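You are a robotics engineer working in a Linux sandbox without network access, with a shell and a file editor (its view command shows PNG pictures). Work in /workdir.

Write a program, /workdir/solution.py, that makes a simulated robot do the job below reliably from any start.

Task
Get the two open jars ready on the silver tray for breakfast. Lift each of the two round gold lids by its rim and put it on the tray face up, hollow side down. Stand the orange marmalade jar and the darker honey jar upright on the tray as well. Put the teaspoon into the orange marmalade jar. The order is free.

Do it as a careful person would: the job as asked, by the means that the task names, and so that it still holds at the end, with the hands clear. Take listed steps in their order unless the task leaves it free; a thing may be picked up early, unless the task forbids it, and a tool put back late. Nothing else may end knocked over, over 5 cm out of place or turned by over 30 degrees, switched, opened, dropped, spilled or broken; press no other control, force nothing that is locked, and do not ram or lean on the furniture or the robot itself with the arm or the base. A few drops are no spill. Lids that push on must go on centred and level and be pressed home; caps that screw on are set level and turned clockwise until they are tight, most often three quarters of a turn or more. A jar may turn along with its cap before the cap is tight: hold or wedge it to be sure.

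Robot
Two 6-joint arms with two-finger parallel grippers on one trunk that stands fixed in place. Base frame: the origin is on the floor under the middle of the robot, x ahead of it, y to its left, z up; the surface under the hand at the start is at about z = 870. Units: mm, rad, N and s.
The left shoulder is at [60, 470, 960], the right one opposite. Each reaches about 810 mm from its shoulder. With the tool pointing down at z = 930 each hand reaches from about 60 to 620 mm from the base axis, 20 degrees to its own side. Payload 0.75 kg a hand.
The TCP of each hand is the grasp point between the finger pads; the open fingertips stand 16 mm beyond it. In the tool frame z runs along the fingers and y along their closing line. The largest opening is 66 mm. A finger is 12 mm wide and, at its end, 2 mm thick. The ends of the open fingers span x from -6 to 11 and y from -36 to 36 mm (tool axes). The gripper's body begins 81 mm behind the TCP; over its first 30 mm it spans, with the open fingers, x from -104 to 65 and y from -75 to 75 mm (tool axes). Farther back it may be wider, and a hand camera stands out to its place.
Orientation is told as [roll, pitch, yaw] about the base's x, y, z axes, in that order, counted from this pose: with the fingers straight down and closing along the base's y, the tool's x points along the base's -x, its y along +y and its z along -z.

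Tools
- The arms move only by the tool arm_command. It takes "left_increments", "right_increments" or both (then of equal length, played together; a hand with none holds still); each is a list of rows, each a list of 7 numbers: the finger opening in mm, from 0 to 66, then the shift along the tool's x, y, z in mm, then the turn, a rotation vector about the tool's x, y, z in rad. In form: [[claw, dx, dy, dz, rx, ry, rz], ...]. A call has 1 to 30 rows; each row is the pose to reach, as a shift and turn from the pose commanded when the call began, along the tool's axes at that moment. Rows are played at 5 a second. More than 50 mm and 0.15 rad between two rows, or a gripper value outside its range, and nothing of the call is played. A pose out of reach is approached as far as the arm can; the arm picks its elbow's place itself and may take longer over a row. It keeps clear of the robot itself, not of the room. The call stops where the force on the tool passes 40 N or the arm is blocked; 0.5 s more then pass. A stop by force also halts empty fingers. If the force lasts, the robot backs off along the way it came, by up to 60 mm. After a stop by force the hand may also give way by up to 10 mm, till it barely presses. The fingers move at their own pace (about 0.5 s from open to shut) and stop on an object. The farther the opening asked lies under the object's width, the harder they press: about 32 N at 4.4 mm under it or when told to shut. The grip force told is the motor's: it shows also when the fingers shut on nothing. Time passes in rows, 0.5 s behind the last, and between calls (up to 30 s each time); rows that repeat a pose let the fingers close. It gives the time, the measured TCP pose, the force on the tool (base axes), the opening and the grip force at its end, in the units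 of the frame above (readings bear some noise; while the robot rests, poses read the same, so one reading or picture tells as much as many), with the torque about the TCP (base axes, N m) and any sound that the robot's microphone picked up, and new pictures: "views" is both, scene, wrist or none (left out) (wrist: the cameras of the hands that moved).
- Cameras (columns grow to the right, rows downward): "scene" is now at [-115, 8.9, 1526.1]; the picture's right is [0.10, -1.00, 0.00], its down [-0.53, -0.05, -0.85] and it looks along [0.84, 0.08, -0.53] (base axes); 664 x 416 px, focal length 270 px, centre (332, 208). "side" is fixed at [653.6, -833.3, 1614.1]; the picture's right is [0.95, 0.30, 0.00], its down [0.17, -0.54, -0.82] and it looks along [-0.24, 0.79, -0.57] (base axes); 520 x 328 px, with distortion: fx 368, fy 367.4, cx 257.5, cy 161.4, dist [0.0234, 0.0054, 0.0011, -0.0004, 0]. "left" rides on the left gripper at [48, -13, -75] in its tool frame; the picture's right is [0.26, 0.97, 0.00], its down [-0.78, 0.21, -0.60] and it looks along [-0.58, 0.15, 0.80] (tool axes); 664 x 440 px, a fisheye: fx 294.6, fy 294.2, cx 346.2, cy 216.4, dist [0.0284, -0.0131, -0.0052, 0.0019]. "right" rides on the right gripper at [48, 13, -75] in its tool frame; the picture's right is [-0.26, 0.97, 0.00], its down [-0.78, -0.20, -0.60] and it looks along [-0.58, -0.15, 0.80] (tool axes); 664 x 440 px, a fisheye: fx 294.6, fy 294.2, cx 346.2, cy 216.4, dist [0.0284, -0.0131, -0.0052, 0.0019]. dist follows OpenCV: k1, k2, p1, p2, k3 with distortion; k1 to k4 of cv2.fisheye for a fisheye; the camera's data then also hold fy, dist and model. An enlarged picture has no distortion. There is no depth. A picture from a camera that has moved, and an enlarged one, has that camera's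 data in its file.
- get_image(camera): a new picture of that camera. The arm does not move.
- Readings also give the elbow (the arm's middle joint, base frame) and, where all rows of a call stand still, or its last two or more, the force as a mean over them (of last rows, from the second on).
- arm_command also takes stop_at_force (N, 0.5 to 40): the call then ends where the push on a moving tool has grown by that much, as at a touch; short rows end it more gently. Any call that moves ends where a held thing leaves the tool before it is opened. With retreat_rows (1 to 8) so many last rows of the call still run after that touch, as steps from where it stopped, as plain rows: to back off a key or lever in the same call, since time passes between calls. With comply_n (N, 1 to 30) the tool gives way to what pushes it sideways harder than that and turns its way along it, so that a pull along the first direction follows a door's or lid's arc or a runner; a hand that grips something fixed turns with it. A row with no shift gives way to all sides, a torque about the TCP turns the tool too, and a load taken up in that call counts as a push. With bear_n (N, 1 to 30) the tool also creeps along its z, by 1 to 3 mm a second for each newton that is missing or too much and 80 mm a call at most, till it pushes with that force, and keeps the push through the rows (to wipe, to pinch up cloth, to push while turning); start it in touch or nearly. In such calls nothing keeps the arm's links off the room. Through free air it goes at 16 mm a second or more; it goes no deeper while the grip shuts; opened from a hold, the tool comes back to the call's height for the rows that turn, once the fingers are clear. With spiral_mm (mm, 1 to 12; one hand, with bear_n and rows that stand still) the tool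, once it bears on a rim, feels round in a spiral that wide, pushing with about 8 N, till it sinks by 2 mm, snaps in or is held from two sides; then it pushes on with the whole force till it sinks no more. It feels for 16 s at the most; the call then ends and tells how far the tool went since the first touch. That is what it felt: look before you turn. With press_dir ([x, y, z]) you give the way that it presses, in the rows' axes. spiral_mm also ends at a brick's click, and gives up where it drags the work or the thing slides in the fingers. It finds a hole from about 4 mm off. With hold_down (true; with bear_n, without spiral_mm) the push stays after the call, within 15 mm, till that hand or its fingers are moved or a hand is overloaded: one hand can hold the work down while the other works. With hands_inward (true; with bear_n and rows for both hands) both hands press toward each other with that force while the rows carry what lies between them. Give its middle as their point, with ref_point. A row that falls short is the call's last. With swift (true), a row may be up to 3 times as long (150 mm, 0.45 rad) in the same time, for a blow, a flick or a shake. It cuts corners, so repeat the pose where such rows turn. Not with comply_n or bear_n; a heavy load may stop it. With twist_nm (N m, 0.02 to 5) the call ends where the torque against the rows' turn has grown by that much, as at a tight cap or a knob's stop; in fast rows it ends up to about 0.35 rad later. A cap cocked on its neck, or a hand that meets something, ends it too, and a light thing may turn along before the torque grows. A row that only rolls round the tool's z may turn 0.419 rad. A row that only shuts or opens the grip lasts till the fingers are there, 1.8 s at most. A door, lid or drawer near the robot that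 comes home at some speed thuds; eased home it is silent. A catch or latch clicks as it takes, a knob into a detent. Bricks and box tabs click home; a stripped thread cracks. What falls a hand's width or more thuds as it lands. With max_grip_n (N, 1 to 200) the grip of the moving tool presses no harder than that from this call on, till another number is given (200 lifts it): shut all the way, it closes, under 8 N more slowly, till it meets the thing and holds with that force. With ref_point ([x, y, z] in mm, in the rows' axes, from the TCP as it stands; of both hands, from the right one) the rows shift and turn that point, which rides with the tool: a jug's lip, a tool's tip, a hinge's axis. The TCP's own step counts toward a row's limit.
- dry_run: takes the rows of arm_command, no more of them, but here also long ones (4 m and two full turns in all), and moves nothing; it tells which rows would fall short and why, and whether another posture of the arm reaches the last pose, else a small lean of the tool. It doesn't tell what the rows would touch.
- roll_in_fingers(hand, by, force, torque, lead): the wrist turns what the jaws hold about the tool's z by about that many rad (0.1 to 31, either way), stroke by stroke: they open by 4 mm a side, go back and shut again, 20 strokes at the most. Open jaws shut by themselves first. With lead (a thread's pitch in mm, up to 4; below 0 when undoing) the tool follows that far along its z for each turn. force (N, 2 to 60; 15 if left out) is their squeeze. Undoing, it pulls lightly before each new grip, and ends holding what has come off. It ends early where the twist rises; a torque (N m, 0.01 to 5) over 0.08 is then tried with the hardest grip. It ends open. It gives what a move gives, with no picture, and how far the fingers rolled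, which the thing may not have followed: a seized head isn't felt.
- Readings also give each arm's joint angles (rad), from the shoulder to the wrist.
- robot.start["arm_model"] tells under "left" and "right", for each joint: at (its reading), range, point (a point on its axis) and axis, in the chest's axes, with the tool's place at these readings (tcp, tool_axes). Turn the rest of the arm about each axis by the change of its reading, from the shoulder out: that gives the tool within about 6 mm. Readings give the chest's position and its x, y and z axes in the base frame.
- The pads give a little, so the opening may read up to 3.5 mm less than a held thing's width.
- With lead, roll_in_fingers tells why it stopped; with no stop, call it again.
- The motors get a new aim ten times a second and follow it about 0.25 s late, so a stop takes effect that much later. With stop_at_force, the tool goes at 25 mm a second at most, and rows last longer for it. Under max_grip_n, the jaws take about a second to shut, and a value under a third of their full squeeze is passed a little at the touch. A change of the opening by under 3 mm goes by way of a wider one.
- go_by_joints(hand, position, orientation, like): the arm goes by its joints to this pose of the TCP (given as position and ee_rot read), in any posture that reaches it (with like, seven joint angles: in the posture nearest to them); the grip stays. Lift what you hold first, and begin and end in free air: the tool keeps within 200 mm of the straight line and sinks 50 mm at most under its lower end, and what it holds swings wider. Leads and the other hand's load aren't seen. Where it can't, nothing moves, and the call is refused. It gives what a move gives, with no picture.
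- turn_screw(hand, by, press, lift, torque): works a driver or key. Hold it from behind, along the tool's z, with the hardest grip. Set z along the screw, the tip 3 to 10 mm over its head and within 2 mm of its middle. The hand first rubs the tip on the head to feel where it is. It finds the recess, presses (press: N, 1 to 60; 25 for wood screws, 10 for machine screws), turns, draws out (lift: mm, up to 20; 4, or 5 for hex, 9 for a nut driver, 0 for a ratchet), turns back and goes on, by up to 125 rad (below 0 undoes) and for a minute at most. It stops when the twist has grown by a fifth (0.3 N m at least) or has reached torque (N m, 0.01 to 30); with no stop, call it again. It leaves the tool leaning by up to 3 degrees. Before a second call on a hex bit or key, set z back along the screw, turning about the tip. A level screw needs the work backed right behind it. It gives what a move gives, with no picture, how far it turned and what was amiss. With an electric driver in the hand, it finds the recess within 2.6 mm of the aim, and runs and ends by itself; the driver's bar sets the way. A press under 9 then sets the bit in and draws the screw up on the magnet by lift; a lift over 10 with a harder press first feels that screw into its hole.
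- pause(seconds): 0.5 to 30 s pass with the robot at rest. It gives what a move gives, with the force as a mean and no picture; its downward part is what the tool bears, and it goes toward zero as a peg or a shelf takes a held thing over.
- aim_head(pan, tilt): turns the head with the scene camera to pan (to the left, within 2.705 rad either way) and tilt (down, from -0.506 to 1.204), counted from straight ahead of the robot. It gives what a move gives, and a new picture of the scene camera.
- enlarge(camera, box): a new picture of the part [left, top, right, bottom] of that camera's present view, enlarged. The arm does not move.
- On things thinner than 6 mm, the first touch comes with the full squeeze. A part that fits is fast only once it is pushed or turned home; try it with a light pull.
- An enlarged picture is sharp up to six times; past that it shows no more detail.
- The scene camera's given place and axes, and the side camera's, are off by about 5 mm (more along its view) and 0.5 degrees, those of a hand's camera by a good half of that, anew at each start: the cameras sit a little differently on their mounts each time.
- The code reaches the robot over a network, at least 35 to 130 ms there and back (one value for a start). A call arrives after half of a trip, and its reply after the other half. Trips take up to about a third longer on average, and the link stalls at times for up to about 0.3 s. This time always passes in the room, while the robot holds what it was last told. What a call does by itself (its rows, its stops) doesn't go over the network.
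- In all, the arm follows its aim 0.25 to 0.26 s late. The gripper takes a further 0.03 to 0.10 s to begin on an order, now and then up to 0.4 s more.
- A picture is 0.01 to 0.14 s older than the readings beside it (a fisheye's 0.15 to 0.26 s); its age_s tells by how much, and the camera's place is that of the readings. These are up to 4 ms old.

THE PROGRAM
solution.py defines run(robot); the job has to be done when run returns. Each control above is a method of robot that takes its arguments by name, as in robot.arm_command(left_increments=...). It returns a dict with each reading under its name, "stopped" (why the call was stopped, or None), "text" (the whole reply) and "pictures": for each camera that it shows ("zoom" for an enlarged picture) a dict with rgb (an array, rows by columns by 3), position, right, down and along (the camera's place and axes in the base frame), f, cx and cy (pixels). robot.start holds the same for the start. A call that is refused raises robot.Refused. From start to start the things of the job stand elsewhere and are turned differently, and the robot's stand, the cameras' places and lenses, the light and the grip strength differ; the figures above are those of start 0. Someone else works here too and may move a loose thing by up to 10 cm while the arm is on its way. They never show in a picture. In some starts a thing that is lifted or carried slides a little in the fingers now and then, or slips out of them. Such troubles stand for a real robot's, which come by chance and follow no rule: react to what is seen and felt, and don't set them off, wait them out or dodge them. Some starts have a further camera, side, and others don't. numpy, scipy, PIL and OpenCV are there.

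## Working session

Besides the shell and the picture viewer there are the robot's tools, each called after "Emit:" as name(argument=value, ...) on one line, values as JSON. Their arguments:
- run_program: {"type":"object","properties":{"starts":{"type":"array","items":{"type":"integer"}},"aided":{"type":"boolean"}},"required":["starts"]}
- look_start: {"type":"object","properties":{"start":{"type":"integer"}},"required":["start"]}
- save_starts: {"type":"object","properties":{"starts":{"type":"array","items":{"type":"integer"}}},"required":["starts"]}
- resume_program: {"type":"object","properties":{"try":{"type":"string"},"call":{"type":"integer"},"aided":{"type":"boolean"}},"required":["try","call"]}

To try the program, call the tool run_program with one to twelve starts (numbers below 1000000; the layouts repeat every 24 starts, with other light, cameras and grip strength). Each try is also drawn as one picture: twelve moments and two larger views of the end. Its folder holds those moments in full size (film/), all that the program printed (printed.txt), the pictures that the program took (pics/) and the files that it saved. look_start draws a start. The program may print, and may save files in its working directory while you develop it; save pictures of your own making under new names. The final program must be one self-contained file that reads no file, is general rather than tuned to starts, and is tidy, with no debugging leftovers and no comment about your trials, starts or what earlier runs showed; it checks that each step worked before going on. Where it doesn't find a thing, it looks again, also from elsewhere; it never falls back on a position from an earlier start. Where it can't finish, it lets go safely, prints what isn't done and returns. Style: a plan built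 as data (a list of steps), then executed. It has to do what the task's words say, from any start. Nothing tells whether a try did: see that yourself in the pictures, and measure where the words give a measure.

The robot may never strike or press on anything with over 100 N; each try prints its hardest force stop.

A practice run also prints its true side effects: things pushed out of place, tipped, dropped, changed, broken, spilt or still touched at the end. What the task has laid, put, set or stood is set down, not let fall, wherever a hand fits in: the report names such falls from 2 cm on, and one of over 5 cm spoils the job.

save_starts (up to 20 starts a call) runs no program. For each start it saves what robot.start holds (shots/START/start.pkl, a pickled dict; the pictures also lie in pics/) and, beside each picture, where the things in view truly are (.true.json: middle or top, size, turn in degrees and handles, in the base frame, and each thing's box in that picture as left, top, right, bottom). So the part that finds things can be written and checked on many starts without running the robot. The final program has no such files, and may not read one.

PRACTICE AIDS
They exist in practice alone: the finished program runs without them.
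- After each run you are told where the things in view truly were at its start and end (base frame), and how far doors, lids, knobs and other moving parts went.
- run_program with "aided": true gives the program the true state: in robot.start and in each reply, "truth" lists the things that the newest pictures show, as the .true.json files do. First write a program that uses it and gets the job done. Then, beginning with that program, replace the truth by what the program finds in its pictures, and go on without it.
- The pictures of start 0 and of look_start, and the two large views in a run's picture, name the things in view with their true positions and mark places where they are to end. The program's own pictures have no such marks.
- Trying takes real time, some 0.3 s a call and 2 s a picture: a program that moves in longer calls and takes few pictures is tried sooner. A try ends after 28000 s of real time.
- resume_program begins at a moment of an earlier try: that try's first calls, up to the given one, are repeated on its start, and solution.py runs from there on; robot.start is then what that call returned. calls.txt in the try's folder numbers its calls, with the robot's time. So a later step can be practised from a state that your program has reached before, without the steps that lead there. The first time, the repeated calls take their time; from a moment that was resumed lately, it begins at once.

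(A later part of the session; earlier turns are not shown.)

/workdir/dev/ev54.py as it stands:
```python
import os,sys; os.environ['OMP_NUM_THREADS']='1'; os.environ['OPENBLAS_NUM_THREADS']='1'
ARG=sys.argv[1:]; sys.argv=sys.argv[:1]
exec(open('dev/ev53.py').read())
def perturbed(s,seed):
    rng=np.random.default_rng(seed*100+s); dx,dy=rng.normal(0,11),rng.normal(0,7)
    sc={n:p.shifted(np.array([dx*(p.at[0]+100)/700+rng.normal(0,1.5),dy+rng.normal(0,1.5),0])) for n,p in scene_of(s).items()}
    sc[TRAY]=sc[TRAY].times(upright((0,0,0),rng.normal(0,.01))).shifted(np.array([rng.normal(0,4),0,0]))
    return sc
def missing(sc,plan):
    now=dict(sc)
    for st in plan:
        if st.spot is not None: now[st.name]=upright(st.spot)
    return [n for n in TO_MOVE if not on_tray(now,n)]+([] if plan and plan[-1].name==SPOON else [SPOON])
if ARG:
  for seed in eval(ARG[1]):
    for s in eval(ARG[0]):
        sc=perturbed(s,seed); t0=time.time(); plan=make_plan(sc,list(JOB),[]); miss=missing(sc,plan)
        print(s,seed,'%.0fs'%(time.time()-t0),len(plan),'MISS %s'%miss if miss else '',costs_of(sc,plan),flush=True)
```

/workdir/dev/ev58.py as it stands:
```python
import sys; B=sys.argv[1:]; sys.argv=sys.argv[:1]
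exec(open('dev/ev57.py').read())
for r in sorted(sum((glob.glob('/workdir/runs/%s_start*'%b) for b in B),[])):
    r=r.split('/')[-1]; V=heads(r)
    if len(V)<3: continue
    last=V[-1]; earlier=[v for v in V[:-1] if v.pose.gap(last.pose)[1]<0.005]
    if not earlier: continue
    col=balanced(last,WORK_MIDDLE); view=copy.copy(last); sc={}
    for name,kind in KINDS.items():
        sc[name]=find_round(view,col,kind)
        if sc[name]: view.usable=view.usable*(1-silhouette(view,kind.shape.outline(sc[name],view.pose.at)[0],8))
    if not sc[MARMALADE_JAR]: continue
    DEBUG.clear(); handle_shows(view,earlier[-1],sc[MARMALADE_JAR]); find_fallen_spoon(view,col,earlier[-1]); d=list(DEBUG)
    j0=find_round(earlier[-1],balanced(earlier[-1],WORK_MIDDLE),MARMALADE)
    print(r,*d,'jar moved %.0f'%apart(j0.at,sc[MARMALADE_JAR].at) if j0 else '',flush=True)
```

```bash
cd /workdir && cat src/f_plan.py
```

```text
# ---------------------------------------------------------------- the plan

@dataclass(frozen=True, eq=False)
class Step:
    """One hand takes one thing and sets it down at spot; the teaspoon goes into the marmalade."""
    name: str
    hand: str
    pitch: float
    skew: float = 0.0           # of the tool from the arm's plane
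    draw: float = 0.0           # how far a distant jar is drawn in before it is lifted
    spot: np.ndarray = None
    side: float = 0.0           # the way that the wrist twists for the teaspoon
    pinch: float = -51.0        # where the teaspoon is held, from its middle toward the bowl
    aside: float = 0.0          # how far the fingers come down beside its handle, to stay off the tray's rim

    def doubt(self, failed):
        """A cost for having failed in a like way before; endless if the thing has failed too often."""
        tried = [step for step in failed if step.name == self.name]
        similar = [step for step in tried if (step.hand, step.draw) == (self.hand, self.draw)]
        same = [step for step in similar if (step.pitch, step.skew, step.pinch) == (self.pitch, self.skew, self.pinch)]
        return 0.8 * len(similar) ** 2 + 1.5 * len(same) if len(tried) < MOST_FAILURES else np.inf


MOST_FAILURES, MOST_TWIST = 6, 2.97
DRAWS, SKEWS = (0, 30, 60, 90), (0.0, 0.5, -0.5)
LOOKING_PITCH, DIP_PITCH = np.radians([45, 76])
FINGERTIPS = np.array([3.0, 0.0, 16.0])
JAR_FLOOR, MOUTH, OVER_JAR = 6.0, MARMALADE_SHAPE.height, 140.0
SPOON_PITCHES = {0: 0, 8: 2, -8: 3, 16: 8}                  # leans of the tool, in degrees, with their costs
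SPOON_PINCHES = {-51: 0, -38: 2, -25: 4, -12: 7, 0: 12}     # places along the handle, with their costs
HEAD = np.array([-120.0, 0.0, 1505.0])


def hand_points(opening):
    """Points on the outside of a hand, in the tool frame."""
    fingers = [(3 + front * (6 + 0.3 * back), side * (opening / 2 + 3 + 0.35 * back), 16 - back)
               for back in (0, 20, 45, 70) for front in (-1, 1) for side in (-1, 1)]
    rail = itertools.product((-30, 30), (-75, -38, 0, 38, 75), (-81, -111))
    brackets = itertools.product((-104, -67, 65), (-35, 0, 35), (-81, -111))
    wrist = [45 * level(angle) - back * UP for angle in np.arange(6) * np.pi / 3 for back in (150, 200)]
    return np.array([*fingers, *rail, *brackets, *wrist], float)


OPEN_HAND = hand_points(OPEN)
PINCHING_HAND = np.vstack([hand_points(NARROW), FINGERTIPS + grid((LEFT, 10, 5))])


def grasp_pose(step, foot, back=0.0, up=0.0):
    """The tool pose that holds a round thing, or a station on the way to it."""
    height, depth = KINDS[step.name].hold
    centre, axis = foot.place(height * UP), foot.axes[:, 2]
    yaw = bearing(step.hand, centre) + step.skew
    pitch = min(step.pitch, LOOKING_PITCH) if back > 40 else step.pitch
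    axes = tool_axes(yaw, pitch - np.arctan2(axis @ level(yaw), axis[2]))
    axes = axes @ about_z(np.arctan((axis @ axes[:, 1]) / (axis @ axes[:, 0])))
    return Pose(centre - depth * axes[:, 2] - back * level(yaw) + up * UP, axes)


def lifted(step, pose, height):
    """Lids go straight up, jars by the elbow alone."""
    return raised(step.hand, pose, height) if KINDS[step.name].glass else pose.shifted(height * UP)


def drawn_in(step, pose):
    return pose.shifted(-step.draw * level(bearing(step.hand, pose.at)))


def handle_pose(step, spoon, up=0.0):
    """The tool pose that has the spoon's handle between the fingertips and its bowl in the camera's view."""
    point = spoon.place((step.pinch, step.aside, 0))
    plane = bearing(step.hand, point)
    twist = step.side + wrap(plane - heading(spoon.axes[:, 0]) - step.side)
    axes = tool_axes(plane - np.clip(twist, -MOST_TWIST, MOST_TWIST), step.pitch)
    pose = Pose(point + up * UP - axes @ FINGERTIPS, axes)
    return within_reach(step.hand, pose) if up > 40 else pose


def spoon_in_hand(step, droop=0.0):
    """The spoon in the tool frame, when its bowl has sunk by droop since it was pinched."""
    axes = FINGERS_DOWN @ about_y(step.pitch + droop)
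    return Pose(FINGERTIPS - step.pinch * axes[:, 0], axes)


def dip_pose(step, in_hand, point):
    """The tool pose, fingers nearly level and camera on top, that brings in_hand (tool frame) to point."""
    at = point
    for _ in range(4):
        axes = tool_axes(bearing(step.hand, at), DIP_PITCH, step.side * MOST_TWIST)
        at = point - axes @ in_hand
    return Pose(at, axes)


def tray_margin(tray, points):
    """How far the points lie inside the tray's flat floor."""
    return (TRAY_HALF - TRAY_WALL - np.abs(tray.local(points)[..., :2])).min(axis=-1)


def on_tray(scene, name):
    return tray_margin(scene[TRAY], scene[name].at) > KINDS[name].shape.radius - 5


def room(points, scene, *without, upward=1.0, wall=TRAY_WALL):
    """How far each set of points (the last axis but one) stays from the things.

    Height counts upward times; of the tray's wall, which slopes inward, only that width counts.
    """
    least = np.full(points.shape[:-2], 100.0)
    for name in set(scene) - set(without):
        if name == TRAY:
            aside, top = np.abs(tray_margin(scene[TRAY], points) + TRAY_WALL - wall / 2) - wall / 2, TRAY_HEIGHT
        elif name == SPOON:
            x, y, _ = np.moveaxis(scene[SPOON].local(points), -1, 0)
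            aside, top = np.hypot(np.maximum(np.abs(x) - 55, 0), y) - 15, 14.0
        elif name == DIPPED_SPOON:
            aside, top = apart(points, scene[name].at) - 32, 145.0
        else:
            aside, top = apart(points, scene[name].at) - KINDS[name].shape.radius, KINDS[name].shape.height
        least = np.minimum(least, np.maximum(aside, upward * (points[..., 2] - TABLE - top)).min(axis=-1))
    return least


def shortfall(value, ample, least):
    """A cost that is 0 where value is ample, rises to 9 where it is the least allowed, and is endless below."""
    return np.where(value < least, np.inf, 9 * (np.maximum(ample - value, 0) / (ample - least)) ** 2)


def cheapest(ways):
    return min(ways, key=lambda way: way[0])


def strain(hand, wrists, loaded=False):
    """The cost of reaching so far with the wrist (the last axis but one runs over its places)."""
    spare = 597 - np.linalg.norm(wrists - SHOULDER[hand], axis=-1).max(axis=-1)
    return shortfall(spare, 60, 22 * loaded)


def carried(hand, points, foot, spots):
    """Points that ride with a thing, once it has been taken from foot to each of the spots."""
    turns = turn((bearing(hand, spots) - bearing(hand, foot))[:, None] * UP)
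    return spots[:, None] + (points - foot) @ turns.transpose(0, 2, 1)


def body_points(step, foot):
    """Points on the hand and the thing: on the way in, and as the thing is carried."""
    kind = KINDS[step.name]
    ring = foot.place(kind.shape.radius * level(np.arange(12) * np.pi / 6))
    poses = [grasp_pose(step, foot, *station) for station in ((0, 0), *kind.approach[1:3])]
    held = np.vstack([poses[0].place(OPEN_HAND), ring, [foot.at]])
    rise = lifted(step, poses[0], kind.lift).at - poses[0].at
    return np.vstack([held, *(pose.place(OPEN_HAND) for pose in poses[1:])]), held + rise


def wrist_points(step, foot):
    grasp = grasp_pose(step, foot)
    return np.array([pose.place(WRIST) for pose in (grasp, lifted(step, grasp, KINDS[step.name].lift))])


def taking_cost(step, scene):
    foot = scene[step.name]
    hand = np.vstack([grasp_pose(step, foot, *at).place(OPEN_HAND) for at in ((0, 0), *KINDS[step.name].approach[1:])])
    cost = shortfall(room(hand, scene, step.name), 22, 0)
    cost += strain(step.hand, wrist_points(step, drawn_in(step, foot)), KINDS[step.name].glass)
    if step.draw:
        swept = np.vstack([body_points(step, foot.toward(drawn_in(step, foot), part))[0] for part in (0.4, 0.7, 1)])
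        cost += 5 + step.draw / 25 + strain(step.hand, wrist_points(step, foot)[:1])
        cost += shortfall(room(swept, scene, step.name), 25, 8)
    return float(cost + 5 * abs(step.skew))


def with_enough_draw(step, scene, foot):
    """The step with a longer draw, if the jar turns out to stand at foot, too far off to be carried inward."""
    shoulder = SHOULDER[step.hand]
    if KINDS[step.name].glass and apart(step.spot, shoulder) < apart(scene[step.name].at, shoulder) - step.draw - 20:
        for longer in (replace(step, draw=draw) for draw in DRAWS if draw >= step.draw):
            enough = not overtaxed(step.hand, grasp_pose(step, drawn_in(longer, foot)))
            if enough and np.isfinite(taking_cost(longer, scene)):
                return longer
    return step


def placing_costs(step, scene, spots):
    """The cost of carrying the step's thing from where it is to each of the spots."""
    foot, hand = drawn_in(step, scene[step.name]), step.hand
    glass = KINDS[step.name].glass
    costs = strain(hand, carried(hand, wrist_points(step, foot), foot.at, spots), glass) + 0.003 * apart(spots, foot.at)
    if glass and overtaxed(hand, grasp_pose(step, foot)):
        costs[apart(spots, SHOULDER[hand]) < apart(foot.at, SHOULDER[hand])] = np.inf
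    fine = np.isfinite(costs)
    if fine.any():
        standing, flying = body_points(step, foot)
        gap = room(carried(hand, standing, foot.at, spots[fine]), scene, step.name, TRAY)
        gap = np.minimum(gap, room(carried(hand, standing, foot.at, spots[fine]), {TRAY: scene[TRAY]}) + 10)
        for part in np.linspace(0.1, 1, 11):
            midway = carried(hand, flying - TRAY_FLOOR * UP, foot.at, between(hand, foot.at, spots[fine], part))
            gap = np.minimum(gap, room(midway, scene, step.name, TRAY, upward=2.0) + 4 * (part < 0.3))
        costs[fine] += shortfall(gap, 36, 10)
    return costs


def spoon_ways(hand, scene):
    """The steps by which that hand could take the spoon, with their costs."""
    spoon, ways = scene[SPOON], []
    for (pitch, pitch_cost), (pinch, pinch_cost) in itertools.product(SPOON_PITCHES.items(), SPOON_PINCHES.items()):
        side = np.copysign(1, wrap(bearing(hand, spoon.place(pinch * AHEAD)) - heading(spoon.axes[:, 0])))
        left, right = np.minimum(room(spoon.place([[(pinch, 15, 0)], [(pinch, -15, 0)]]), {TRAY: scene[TRAY]}), 4)
        step = Step(SPOON, hand, np.radians(pitch), side=side, pinch=pinch, aside=np.clip(left - right, -6, 6))
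        pose = handle_pose(step, spoon)
        gap = room(pose.place(PINCHING_HAND), scene, SPOON, wall=11)
        cost = strain(hand, pose.place([WRIST])) + shortfall(gap, 20, -2)
        ways.append((pitch_cost + pinch_cost + float(cost), step))
    return ways


def dipping_points(hand, part, spots):
    """Where these points of the hand get to as it puts the spoon into a jar at each of the spots."""
    foot = SHOULDER[hand] * [1, 1, 0] + [650, 0, TABLE]
    steps = [Step(SPOON, hand, 0.0, side=side) for side in (-1, 1)]
    poses = [dip_pose(step, spoon_in_hand(step).place(TIP), foot + height * UP)
             for step in steps for height in (JAR_FLOOR, OVER_JAR)]
    return carried(hand, np.vstack([pose.place(part) for pose in poses]), foot, spots)


def dipping_costs(hand, scene, spots):
    gap = room(dipping_points(hand, OPEN_HAND, spots), scene, SPOON, MARMALADE_JAR)
    return strain(hand, dipping_points(hand, WRIST, spots)) + shortfall(gap, 25, 3)


def best_dip(scene, failed=()):
    dips = {hand: dipping_costs(hand, scene, scene[MARMALADE_JAR].at[None])[0] for hand in HANDS}
    return cheapest((cost + step.doubt(failed) + dips[hand], step)
                    for hand in HANDS for cost, step in spoon_ways(hand, scene))


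def settled(scene):
    """The scene without what is still to be moved onto the tray."""
    return {name: pose for name, pose in scene.items() if name not in TO_MOVE or on_tray(scene, name)}


def spoon_costs(hand, name, scene, spots):
    """What it would cost that hand to fetch the spoon and to dip it, with the named thing at each of the spots."""
    rest = {other: pose for other, pose in settled(scene).items() if other != name}
    fetching, step = cheapest(spoon_ways(hand, {other: pose for other, pose in rest.items() if other not in TO_MOVE}))
    points, dipping = handle_pose(step, scene[SPOON]).place(PINCHING_HAND), np.zeros(len(spots))
    if name == MARMALADE_JAR:
        dipping += dipping_costs(hand, rest, spots)
    elif MARMALADE_JAR in rest:
        dipping += dipping_costs(hand, {}, rest[MARMALADE_JAR].at[None])
        points = np.vstack([points, dipping_points(hand, OPEN_HAND, rest[MARMALADE_JAR].at[None])[0]])
    gap = room(points - (spots - WORK_MIDDLE)[:, None], {name: upright(WORK_MIDDLE)})
    return fetching + shortfall(gap, 25, 3), dipping


def tray_spots(name, scene):
    """Spots on the tray and their costs: off the rim, in the head's sight, and handy for dealing with the spoon."""
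    kind, tray = KINDS[name], scene[TRAY]
    spots = tray.place(grid((AHEAD, TRAY_HALF[0], 14), (LEFT, TRAY_HALF[1], 14)))
    costs = shortfall(tray_margin(tray, spots) - kind.shape.radius, 30, 10)
    spots, costs = spots[np.isfinite(costs)], costs[np.isfinite(costs)]
    costs += 0.004 * (130 + (spots - tray.at) @ AHEAD * (-1 if kind.glass else 1))
    behind = level(heading(tray.at - HEAD))
    for other in set(TO_MOVE) & set(settled(scene)) - {name}:
        offsets = scene[other].at - spots
        depth = np.clip(offsets @ behind, -115 * KINDS[other].glass, 115 * kind.glass)
        costs += 4 * ramp(np.linalg.norm(offsets - depth[:, None] * behind, axis=1), 85, 45)
    if SPOON in scene:
        fetching, dipping = np.stack([spoon_costs(hand, name, scene, spots) for hand in HANDS], axis=1)
        extra = np.minimum((fetching + dipping).min(axis=0), 40) + 0.1 * np.minimum(dipping.max(axis=0), 10)
        costs += extra if kind is MARMALADE else extra - extra.min()
    return spots, costs


def counter_spots(name, scene, next_hand):
    """Spots beside the tray where one hand can leave a thing for the other, and their costs."""
    spots = np.array([565.0, 0.0, TABLE]) + grid((AHEAD, 200, 40), (LEFT, 320, 40))
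    spots = spots[tray_margin(scene[TRAY], spots) < -TRAY_WALL - KINDS[name].shape.radius - 15]
    return spots, 11 + (np.maximum(apart(spots, SHOULDER[next_hand]) - 580, 0) / 50) ** 2


def ways_to_move(name, scene, failed, hand, spots, spot_costs):
    """The cheapest steps, with their costs, that take the thing to one of the spots, no two of them close."""
    kind, ways = KINDS[name], []
    draws = DRAWS if kind.glass else (0,)
    for draw, skew, (rank, pitch) in itertools.product(draws, SKEWS, enumerate(kind.pitches)):
        step = Step(name, hand, np.radians(pitch), skew, draw)
        if not draw or overtaxed(hand, grasp_pose(step, scene[name])) or any(other.name == name for other in failed):
            cost = 0.4 * rank + step.doubt(failed) + taking_cost(step, scene)
            if cost + spot_costs.min() < min((way[0] for way in ways), default=np.inf) + 1:
                costs = cost + spot_costs + placing_costs(step, scene, spots)
                ways += [(costs[k], step, spots[k]) for k in np.flatnonzero(np.isfinite(costs))]
    chosen = []
    for cost, step, spot in sorted(ways, key=lambda way: way[0]):
        if len(chosen) < 4 and all(apart(spot, other.spot) > 55 for _, other in chosen):
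            chosen.append((cost, replace(step, spot=spot)))
    return chosen


def ways_to_do(name, scene, failed):
    hands = [hand for hand in HANDS if apart(scene[name].at, SHOULDER[hand]) < 800]
    spots = tray_spots(name, scene)
    ways = [way for hand in hands for way in ways_to_move(name, scene, failed, hand, *spots)]
    if min((cost for cost, _ in ways), default=np.inf) > 5:
        for hand, other in (HANDS, HANDS[::-1]):
            if hand in hands and apart(scene[name].at, SHOULDER[other]) > 680:
                ways += ways_to_move(name, scene, failed, hand, *counter_spots(name, scene, other))[:2]
    return ways


def best_order(scene, things, dips, failed, first=frozenset()):
    """The cheapest steps that were found for these things, as (cost, steps, things left out).

    A beam search over the order and the spots: a part of a plan is judged by its own cost
    and by what the rest would have cost before its last step.
    """
    beam, endings = [(0.0, [], scene, things)], []
    while beam:
        grown = []
        for total, steps, now, left in beam:
            cost, dip = best_dip(now, failed) if dips and on_tray(now, MARMALADE_JAR) else (np.inf, None)
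            undone = {name for name in left if not on_tray(now, name)}
            ending = [dip] if np.isfinite(cost) else []
            endings.append((total + 200 * len(undone) + min(cost, 190), steps + ending, undone))
            moved = [step.name for step in steps]
            ways = {name: ways_to_do(name, now, failed) for name in left if moved.count(name) < 2}
            least = {name: min([cost for cost, _ in ways.get(name, [])] + [40.0]) for name in undone}
            for name in sorted(set(ways) & first or ways):
                for cost, step in ways[name]:
                    cost, then = cost + 3 * on_tray(now, name), now | {name: upright(step.spot)}
                    rest = left - {name} if on_tray(then, name) else left
                    outlook = total + cost + sum(2.0 if other == name else least[other] for other in rest & undone)
                    grown.append((outlook, (total + cost, steps + [step], then, rest)))
        beam = []
        for _, entry in sorted(grown, key=lambda pair: pair[0]):
            rivals = [now for _, _, now, left in beam if left == entry[3]]
            if len(beam) < 10 and len(rivals) < 4 and not any(alike(entry[2], now) for now in rivals):
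                beam.append(entry)
    return cheapest(endings)


def make_plan(scene, to_do, failed):
    """A list of steps that does as many of these things as can be done, the spoon last.

    What is left out at first is then tried before all else, or with the things on the tray making way for it.
    """
    dips = SPOON in to_do and MARMALADE_JAR in scene
    things, all_things = frozenset(to_do) - {SPOON}, frozenset(TO_MOVE) & set(scene)
    if dips and best_dip(settled(scene) | {MARMALADE_JAR: scene[MARMALADE_JAR]})[0] > 15:
        things = all_things
    plans = [best_order(scene, things, dips, failed)]
    left_out = plans[0][2]
    if left_out:
        plans.append(best_order(scene, things, dips, failed, first=left_out))
    if left_out and things != all_things:
        plans.append(best_order(scene, all_things, dips, failed))
    return cheapest(plans)[1]
```

```bash
cd /workdir && cat src/g_hand.py src/h_do.py
```

```text
# ---------------------------------------------------------------- a hand with its camera

class Hand(Arm):
    """An arm and its camera. What the camera shows is told in the frame of the arm's own readings."""

    def __init__(self, robot, hand):
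        super().__init__(robot, hand)
        self.mount, self.mount_support = None, 0.0
        self.look(robot.start)

    def look(self, reply=None):
        view = View((reply or self.robot.get_image(camera=self.hand))["pictures"][self.hand])
        view.pose = self.pose.holding(view.pose)
        if self.opening == OPEN and self.mount_support < 0.99:
            self.find_mount(view)
        view.pose = self.pose.times(self.mount or view.pose)
        return view

    def find_mount(self, view):
        """Works out where the camera truly sits from where it sees the fingertips."""
        mask, outline, tool = finger_mask(view), finger_outline(OPEN), upright((0, 0, 0))
        start = seek(view, mask, outline, tool, grid((AHEAD, 10, 1), (LEFT, 10, 1), (UP, 9, 3)), 2)[0]
        found = fit(view, mask, outline, start, tool, view.pose.at, [3, 3, 3, 0.005, 0.005, 0.005], 5)
        if found.support > max(self.mount_support, 0.9):
            self.mount, self.mount_support = found.pose.holding(view.pose), found.support

    def look_around(self):
        """Views of the counter from three places high over its front edge."""
        views = []
        for outward in (0.0, -0.4, -0.8):
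            self.swing(resting(self.hand, outward))
            views.append(self.look())
        self.park()
        return views

    def sight(self, name, expected, span):
        """The pose of a round thing that is expected within span of that pose."""
        kind, view = KINDS[name], self.look()
        colours = balanced(view, expected.at)
        mask = outline_mask(view, colours, kind, expected.at)
        view.usable = view.usable * silhouette(view, expected.place(380 * level(np.arange(0, 6.3, 0.05))), 0)
        toward = level(heading(expected.at - view.pose.at))
        shifts = grid((toward, span, 3), (np.cross(UP, toward), span + 9, 3), (UP, min(span, 21), 3))
        start = seek(view, mask, kind.shape.outline, expected, shifts, 3)[0]
        spread = np.repeat([10, 0.06], 3) * min(span / 18, 1)
        found = fit(view, mask, kind.shape.outline, start, expected, self.pose.at, spread, 8, 1.0 * kind.glass)
        core = view.pixels(found.pose.place(kind.shape.core))[None]
        tint = np.maximum(kind.colour(colours), 0.3 * tinged(colours))
        cover = sample(tint, core).sum() / max(sample(view.usable, core).sum(), 1)
        LOG('sight', name, view, found, cover, self, expected)
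        if found.support < (0.4 if span < 18 or cover > 0.6 * kind.cover else 0.8):
            raise Trouble(f"the {self.hand} hand does not see the {name} where it was")
        return found.pose

    def sight_spoon(self, expected, span, rise):
        """The pose of the spoon on the counter, expected within span and rise of that pose."""
        view = self.look()
        mask = steel_mask(balanced(view, expected.at))
        shifts = grid((AHEAD, span, 3), (LEFT, span, 3), (UP, rise, 6))
        pose = match(view, blurred(mask, 2.5), SPOON_PATTERN, spun(expected, 0.12, 0.06), shifts)[0]
        shifts = grid((AHEAD, 4, 1), (LEFT, 4, 1), (UP, min(rise, 4), 2))
        pose, score = match(view, blurred(mask, 1.2), SPOON_PATTERN, spun(pose, 0.045, 0.015), shifts)
        LOG('spoon', view, pose, score, self, expected)
        if score < (0.4 if span < 18 else 0.3):
            raise Trouble(f"the {self.hand} hand does not see the teaspoon where it was")
        return pose

    def sight_held_spoon(self, step, empty):
        """The spoon in the tool frame; empty is the view from the same pose without it.

        A narrow grip tells that the handle has turned on its edge; then it cannot droop, and the fingers hide it.
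        """
        if self.width < 2.6:
            return spoon_in_hand(step, -0.04)
        view = self.look()
        mask = blurred((2 * changed(empty, view, 3) - 0.4) * past_fingers(empty), 1.0)
        found = []
        for droop in np.radians(np.arange(-3, 22, 1.5)):
            pose = self.pose.times(spoon_in_hand(step, droop))
            shifts = grid((pose.axes[:, 0], 15, 3), (pose.axes[:, 1], 2, 1))
            pose, score = match(view, mask, SPOON_PATTERN, [pose], shifts)
            found.append((score - 0.5 * abs(droop - 0.03), self.pose.holding(pose)))
        score, held = max(found, key=lambda pair: pair[0])
        LOG('pair', empty, view, self, held, score)
        if score < 0.35:
            raise Trouble(f"the {self.hand} hand does not see how it holds the teaspoon")
        return held

    def check_marmalade_below(self, empty, jar):
        """The marmalade has to show between the fingers; empty is a view that tells where they hide it."""
        view = self.look()
        surface = jar.place(22 * level(np.arange(0, 6.3, 0.4)) + 72 * UP)
        region = silhouette(view, surface, 0) * past_fingers(empty) * view.usable
        share = ((tinged(balanced(view, jar.at)) * region).sum() + 100) / (region.sum() + 100)
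        LOG('below', view, surface, share, region.sum())
        if share < 0.25:
            raise Trouble("the marmalade jar is not under the teaspoon")

    def holds(self, name):
        least, most = (0.8, 14) if name == SPOON else (46, 63.5)
        return self.opening == 0 and least < self.width < most

    def check_hold(self, name):
        if not self.holds(name):
            raise Trouble(f"the {name} is not in the {self.hand} hand")


# ---------------------------------------------------------------- the steps

def take(hand, step, foot):
    """Closes in on a round thing by sight and grips it; returns its pose."""
    spans = 36, 9, 12 if step.pitch > LOOKING_PITCH else 6
    for station, span, within in zip(KINDS[step.name].approach[1:], spans, (14, 5, 3)):
        for _ in range(3):
            hand.go(grasp_pose(step, foot, *station))
            foot = hand.sight(step.name, foot, span)
            if hand.pose.gap(grasp_pose(step, foot, *station))[0] < within:
                break
    hand.go(grasp_pose(step, foot), 6.0)
    LOG('at', 'grasp', hand, grasp_pose(step, foot))
    hand.relax()
    hand.grip(0.0)
    LOG('at', 'gripped', hand, grasp_pose(step, foot))
    hand.check_hold(step.name)
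    return foot


def carry(hand, step, foot, spot):
    """Lifts the gripped thing from foot and brings it over the spot."""
    kind = KINDS[step.name]
    grasp = Pose(hand.pose.at, grasp_pose(step, foot).axes)
    if step.draw:
        hand.load = 0.4
        hand.go(drawn_in(step, grasp), 3.0)
        LOG('at', 'drawn', hand, drawn_in(step, grasp))
    hand.load = float(kind.glass)
    for height, stride in ((9, 2.5), (kind.lift, 8.0)):
        hand.rise(grasp.shifted(height * UP), stride)
        hand.check_hold(step.name)
    LOG('at', 'lifted', hand, lifted(step, grasp, kind.lift))
    LOG('look', hand, 'lifted')
    swing = (bearing(hand.hand, spot) - bearing(hand.hand, foot.at)) * UP
    over = lifted(step, grasp.turned(swing, foot.at).shifted(spot - foot.at + TRAY_FLOOR * UP), kind.lift - TRAY_FLOOR)
    shoulder = SHOULDER[hand.hand]
    outward = apart(over.at, shoulder) - apart(hand.pose.at, shoulder)
    if kind.glass and overtaxed(hand.hand, drawn_in(step, grasp)) and -20 < outward < 8:
        over = hand.pose.turned(swing, shoulder)
    hand.go(over, 15.0)
    LOG('at', 'carried', hand, over)
    LOG('look', hand, 'carried')
    hand.check_hold(step.name)


def set_down(hand, height):
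    """Lowers the hand till what it holds stands; that is due when the TCP is at that height."""
    down = hand.pose.shifted((height - hand.pose.at[2]) * UP)
    hand.rise(down.shifted(12 * UP), 8.0)
    hand.touch_down(down.shifted(12 * UP), 40)
    LOG('at', 'down', hand, down)
    LOG('look', hand, 'down')


def back_off(hand, opening, stations):
    """Opens the hand that far and takes it out through the stations, given as (back, up); it ends wide open."""
    hand.load = 0.0
    if hand.opening < opening:
        hand.grip(opening)
    start, ahead = hand.pose, level(heading(hand.pose.axes[:, 2]))
    for (back, up), stride in zip(stations, (8.0, 25.0, 25.0)):
        with contextlib.suppress(Stopped):
            hand.go(within_reach(hand.hand, start.shifted(up * UP - back * ahead)), stride)
        hand.opening = OPEN


def move(hand, step, scene):
    """Takes a jar or a lid to the step's spot, or puts it back if the arm is stopped on the way."""
    approach = KINDS[step.name].approach
    hand.swing(within_reach(hand.hand, grasp_pose(step, scene[step.name], *approach[0])))
    try:
        foot = take(hand, step, scene[step.name])
        grasp = hand.pose
        try:
            carry(hand, with_enough_draw(step, scene, foot), foot, step.spot + foot.at - scene[step.name].at)
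        except Stopped:
            if hand.holds(step.name):
                hand.go(lifted(step, grasp, KINDS[step.name].lift), 8.0)
            raise
        finally:
            if hand.holds(step.name):
                set_down(hand, grasp.at[2] + TRAY_FLOOR)
    finally:
        back_off(hand, OPEN, (approach[3], approach[1], approach[0]))


def take_spoon(hand, step, spoon):
    """Pinches the spoon's handle with the fingertips on the counter; returns the tool pose at which it did."""
    for up, span in ((90, 36), (30, 9)):
        hand.go(handle_pose(step, spoon, up))
        spoon = hand.sight_spoon(spoon, span, 12 if up > 50 else 6)
    hand.opening = NARROW
    hand.go(handle_pose(step, spoon, 14), 10.0)
    hand.touch_down(handle_pose(step, spoon, 14), 40)
    grasp = Pose(hand.pose.at, handle_pose(step, spoon).axes)
    hand.grip(0.0)
    LOG('at', 'spoon gripped', hand, handle_pose(step, spoon))
    for height in (12, 30):
        hand.go(grasp.shifted(height * UP), 8.0)
        hand.check_hold(SPOON)
    LOG('look', hand, 'spoon lifted')
    return grasp


def lower_spoon(hand, step, empty, jar):
    """Takes the spoon down the middle of the jar till its tip nears the floor or the fingers near the rim.

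    The last look comes while the spoon is still clean: it would drip if it were taken out again.
    """
    held = hand.sight_held_spoon(step, empty)
    for point, height, within in ((TIP, MOUTH + 8, 12), (BOWL, MOUTH, 15), (NECK, JAR_FLOOR + (TIP - NECK)[0], 25)):
        goal = dip_pose(step, held.place(point), jar.place(height * UP))
        goal = goal.shifted(max(MOUTH + 17 - jar.local(goal.place(FINGERTIPS))[2], 0) * UP)
        for _ in range(2):
            with contextlib.suppress(Stopped):
                hand.go(goal, 10.0)
            LOG('at', 'dip', hand, goal)
            LOG('look', hand, 'dip')
            hand.check_hold(SPOON)
            if hand.pose.gap(goal)[0] < within:
                break
        else:
            raise Trouble("the teaspoon does not go into the jar")
        if height > MOUTH:
            hand.check_marmalade_below(empty, jar)


def rehearse_dip(hand, step, jar):
    """The jar's pose as the empty hand sees it, last from where it will pass the bowl through the mouth."""
    for point, height, span in ((TIP, OVER_JAR, 36), (BOWL, MOUTH, 12)):
        hand.swing(dip_pose(step, spoon_in_hand(step).place(point), jar.place(height * UP)))
        jar = hand.sight(MARMALADE_JAR, jar, span)
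    return upright(jar.place(MOUTH * UP) - MOUTH * UP)


def dip(hand, step, scene):
    """Puts the teaspoon into the marmalade, or back on the counter if that cannot be done."""
    jar = rehearse_dip(hand, step, scene[MARMALADE_JAR])
    lookout = dip_pose(step, spoon_in_hand(step).place(TIP), jar.place(OVER_JAR * UP))
    hand.go(lookout, 15.0)
    hand.grip(7.5)
    empty = hand.look()
    hand.opening = OPEN
    hand.swing(handle_pose(step, scene[SPOON], 190))
    try:
        grasp = take_spoon(hand, step, scene[SPOON])
        aloft = within_reach(hand.hand, grasp.shifted(190 * UP - step.pinch * scene[SPOON].axes[:, 0]))
        hand.go(aloft)
        hand.check_hold(SPOON)
        hand.swing(lookout)
        try:
            lower_spoon(hand, step, empty, jar)
        except Trouble:
            if hand.holds(SPOON):
                hand.go(lookout, 10.0)
                hand.swing(aloft)
                hand.go(grasp.shifted(8 * UP), 15.0)
                hand.touch_down(grasp.shifted(8 * UP), 24)
            raise
    finally:
        back_off(hand, NARROW, ((0, 55), (0, 160)))
        LOG('look', hand, 'spoon left')


# ---------------------------------------------------------------- the job

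JOB = (*TO_MOVE, SPOON)
MOST_STEPS = 18


def head_view(robot, pan):
    """The middle band of the head's picture at twice the size, its two halves matched in exposure."""
    rows, columns = robot.aim_head(pan=pan, tilt=0.76)["pictures"]["scene"]["rgb"].shape[:2]
    boxes = [[left, rows // 4, left + columns // 2, rows // 4 + rows // 2] for left in (0, columns // 2)]
    halves = [robot.enlarge(camera="scene", box=box)["pictures"]["zoom"] for box in boxes]
    left, right = (half["rgb"] + 1.0 for half in halves)
    return View({**halves[0], "rgb": np.hstack([left, right * np.median(left[:, -2:] / right[:, :2], axis=(0, 1))])})


def views_of_counter(robot, hands):
    for pan in (0.0, 0.35, -0.35):
        yield head_view(robot, pan)
    for hand in hands.values():
        yield from hand.look_around()


def survey(robot, hands, before_dips):
    """Where things are now, and the first view of it; looks from more and more places till all are found."""
    scene, first = {}, None
    for view in views_of_counter(robot, hands):
        scene, first = completed(scene, search(view, before_dips)), first or view
        if all(name in scene or is_done(scene, name) for name in (TRAY, *JOB)):
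            break
        LOG('NOTE missing', [name for name in (TRAY, *JOB) if name not in scene])
    return scene, first


def is_done(scene, name):
    if name == SPOON:
        return DIPPED_SPOON in scene
    return name in TO_MOVE and name in scene and TRAY in scene and on_tray(scene, name)


def hidden_lids(scene, earlier):
    """The lids that lay on the tray earlier and are now out of sight behind a jar."""
    jars = {name: pose for name, pose in scene.items() if name in KINDS and KINDS[name].glass}
    return {name: earlier[name] for name in LIDS if name not in scene and is_done(earlier, name)
            and room(np.linspace(earlier[name].at, HEAD, 60), jars) < LID_SHAPE.radius}


def run(robot):
    hands = {side: Hand(robot, side) for side in HANDS}
    scene, plan, failed, before_dips = {}, [], [], []
    for steps_left in range(MOST_STEPS, -1, -1):
        step = None
        try:
            for hand in hands.values():
                hand.park()
            seen, view = survey(robot, hands, before_dips)
            expected, scene = scene, named_like(seen, scene)
            scene |= hidden_lids(scene, expected)
            LOG('scene', scene)
            to_do = [name for name in JOB if name in scene and not is_done(scene, name)]
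            if not (to_do and TRAY in scene and steps_left):
                break
            if not plan or not alike(scene, expected):
                plan = make_plan(scene, to_do, failed)
            if not plan:
                break
            step = plan.pop(0)
            LOG('step', step)
            if not hands[step.hand].mount:
                hands[step.hand].look_around()
            if step.name == SPOON:
                before_dips.append(view)
                dip(hands[step.hand], step, scene)
            else:
                move(hands[step.hand], step, scene)
                scene[step.name] = upright(step.spot)
        except (Trouble, robot.Refused) as trouble:
            LOG('TROUBLE', trouble)
            plan, failed = [], failed + [step] * bool(step)
    missing = [name + ("" if name in scene else " (not found)") for name in JOB if not is_done(scene, name)]
    if missing:
        print("Not done: " + ", ".join(missing))
    else:
        print("Lids and jars are on the tray, the teaspoon is in the marmalade.")
```

```bash
cd /workdir && cat dev/ev57.py; nproc; time python dev/ev58.py 051 050 048 2>&1 | tail -50
```

```text
import sys,json; A=sys.argv[1:]; sys.argv=sys.argv[:1]
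exec(open('dev/ev54.py').read())
def heads(run):
    z=sorted(glob.glob(f'/workdir/runs/{run}/pics/*_zoom.png')); out=[]
    for a,b in zip(z[::2],z[1::2]):
        J=json.load(open(a[:-3]+'json')); l,r=(np.array(Image.open(f).convert('RGB'))+1.0 for f in (a,b))
        out.append(View({**J,'rgb':np.hstack([l,r*np.median(l[:,-2:]/r[:,:2],axis=(0,1))])}))
    return out
if A:
    V=heads('059_start181')
    for k in (-2,-1):
        DEBUG.clear(); sc=search(V[k],V[-3:k]); print({n:p.at[:2].round() for n,p in sc.items()},DEBUG[10:])
    sc=search(V[-2],V[-3:-2]); plan=make_plan(sc,[SPOON],[]); print(show(plan),best_dip(sc)[0])
    def gaps(sc,st):
        return [(n,round(float(room(handle_pose(st,sc[SPOON]).place(PINCHING_HAND),{n:sc[n]})),1),round(float(room(handle_pose(st,sc[SPOON],30).place(OPEN_HAND),{n:sc[n]})),1)) for n in sc if n!=SPOON]
    print(gaps(sc,plan[-1]))
    for a in ('057:143:172','056:143:108'):
        f=sorted(glob.glob('/workdir/runs/%s_start%s/h*.pkl'%tuple(a.split(':')[:2])))[-2]; sc=search(head(f)[0],[]); c,st=best_dip(sc); print(a,c,show([st]),gaps(sc,st))
    col=balanced(V[-1],WORK_MIDDLE); DEBUG.clear(); print(find_fallen_spoon(V[-1],col,V[-3]).at,DEBUG)
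2
048_start73 H0.00 F0.00 jar moved 0
048_start76 H0.96 F0.35 jar moved 1
048_start84 H1.00 F0.35 jar moved 1
048_start85 H1.00 F0.58 jar moved 1
048_start86 H1.00 F0.50 jar moved 0
048_start87 H1.00 F0.46 jar moved 1
048_start88 H1.00 F0.44 jar moved 4
048_start89 H0.00 F0.00 jar moved 0
048_start90 H1.00 F0.48 jar moved 0
048_start91 H0.58 F0.55 jar moved 1
048_start92 H0.92 F0.52 jar moved 0
048_start93 H0.87 F0.50 jar moved 1
050_start101 H0.97 F0.26 jar moved 5
050_start102 H1.00 F0.16 jar moved 1
050_start103 H1.00 F0.19 jar moved 1
050_start104 H1.00 F0.33 jar moved 1
050_start105 H1.00 F0.28 jar moved 0
050_start94 H1.00 F0.17 jar moved 0
050_start95 H0.92 F0.18 jar moved 9
050_start96 H1.00 F0.31 jar moved 3
050_start97 H1.00 F0.17 jar moved 0
050_start98 H0.00 F0.00 jar moved 0
050_start99 H1.00 F0.34 jar moved 1
051_start100 H0.37 F0.06 jar moved 0
051_start105 H1.00 F0.40 jar moved 0
051_start106 H1.00 F0.25 jar moved 1
051_start107 H1.00 F0.28 jar moved 1
051_start108 H1.00 F0.48 jar moved 1
051_start109 H1.00 F0.40 jar moved 1
051_start110 H1.00 F0.36 jar moved 1
051_start112 H1.00 F0.12 jar moved 4
051_start113 H1.00 F0.14 jar moved 1
051_start96 H1.00 F0.34 jar moved 0
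051_start98 H1.00 F0.37 jar moved 1
real	1m41.920s
user	1m39.067s
sys	0m2.349s
```

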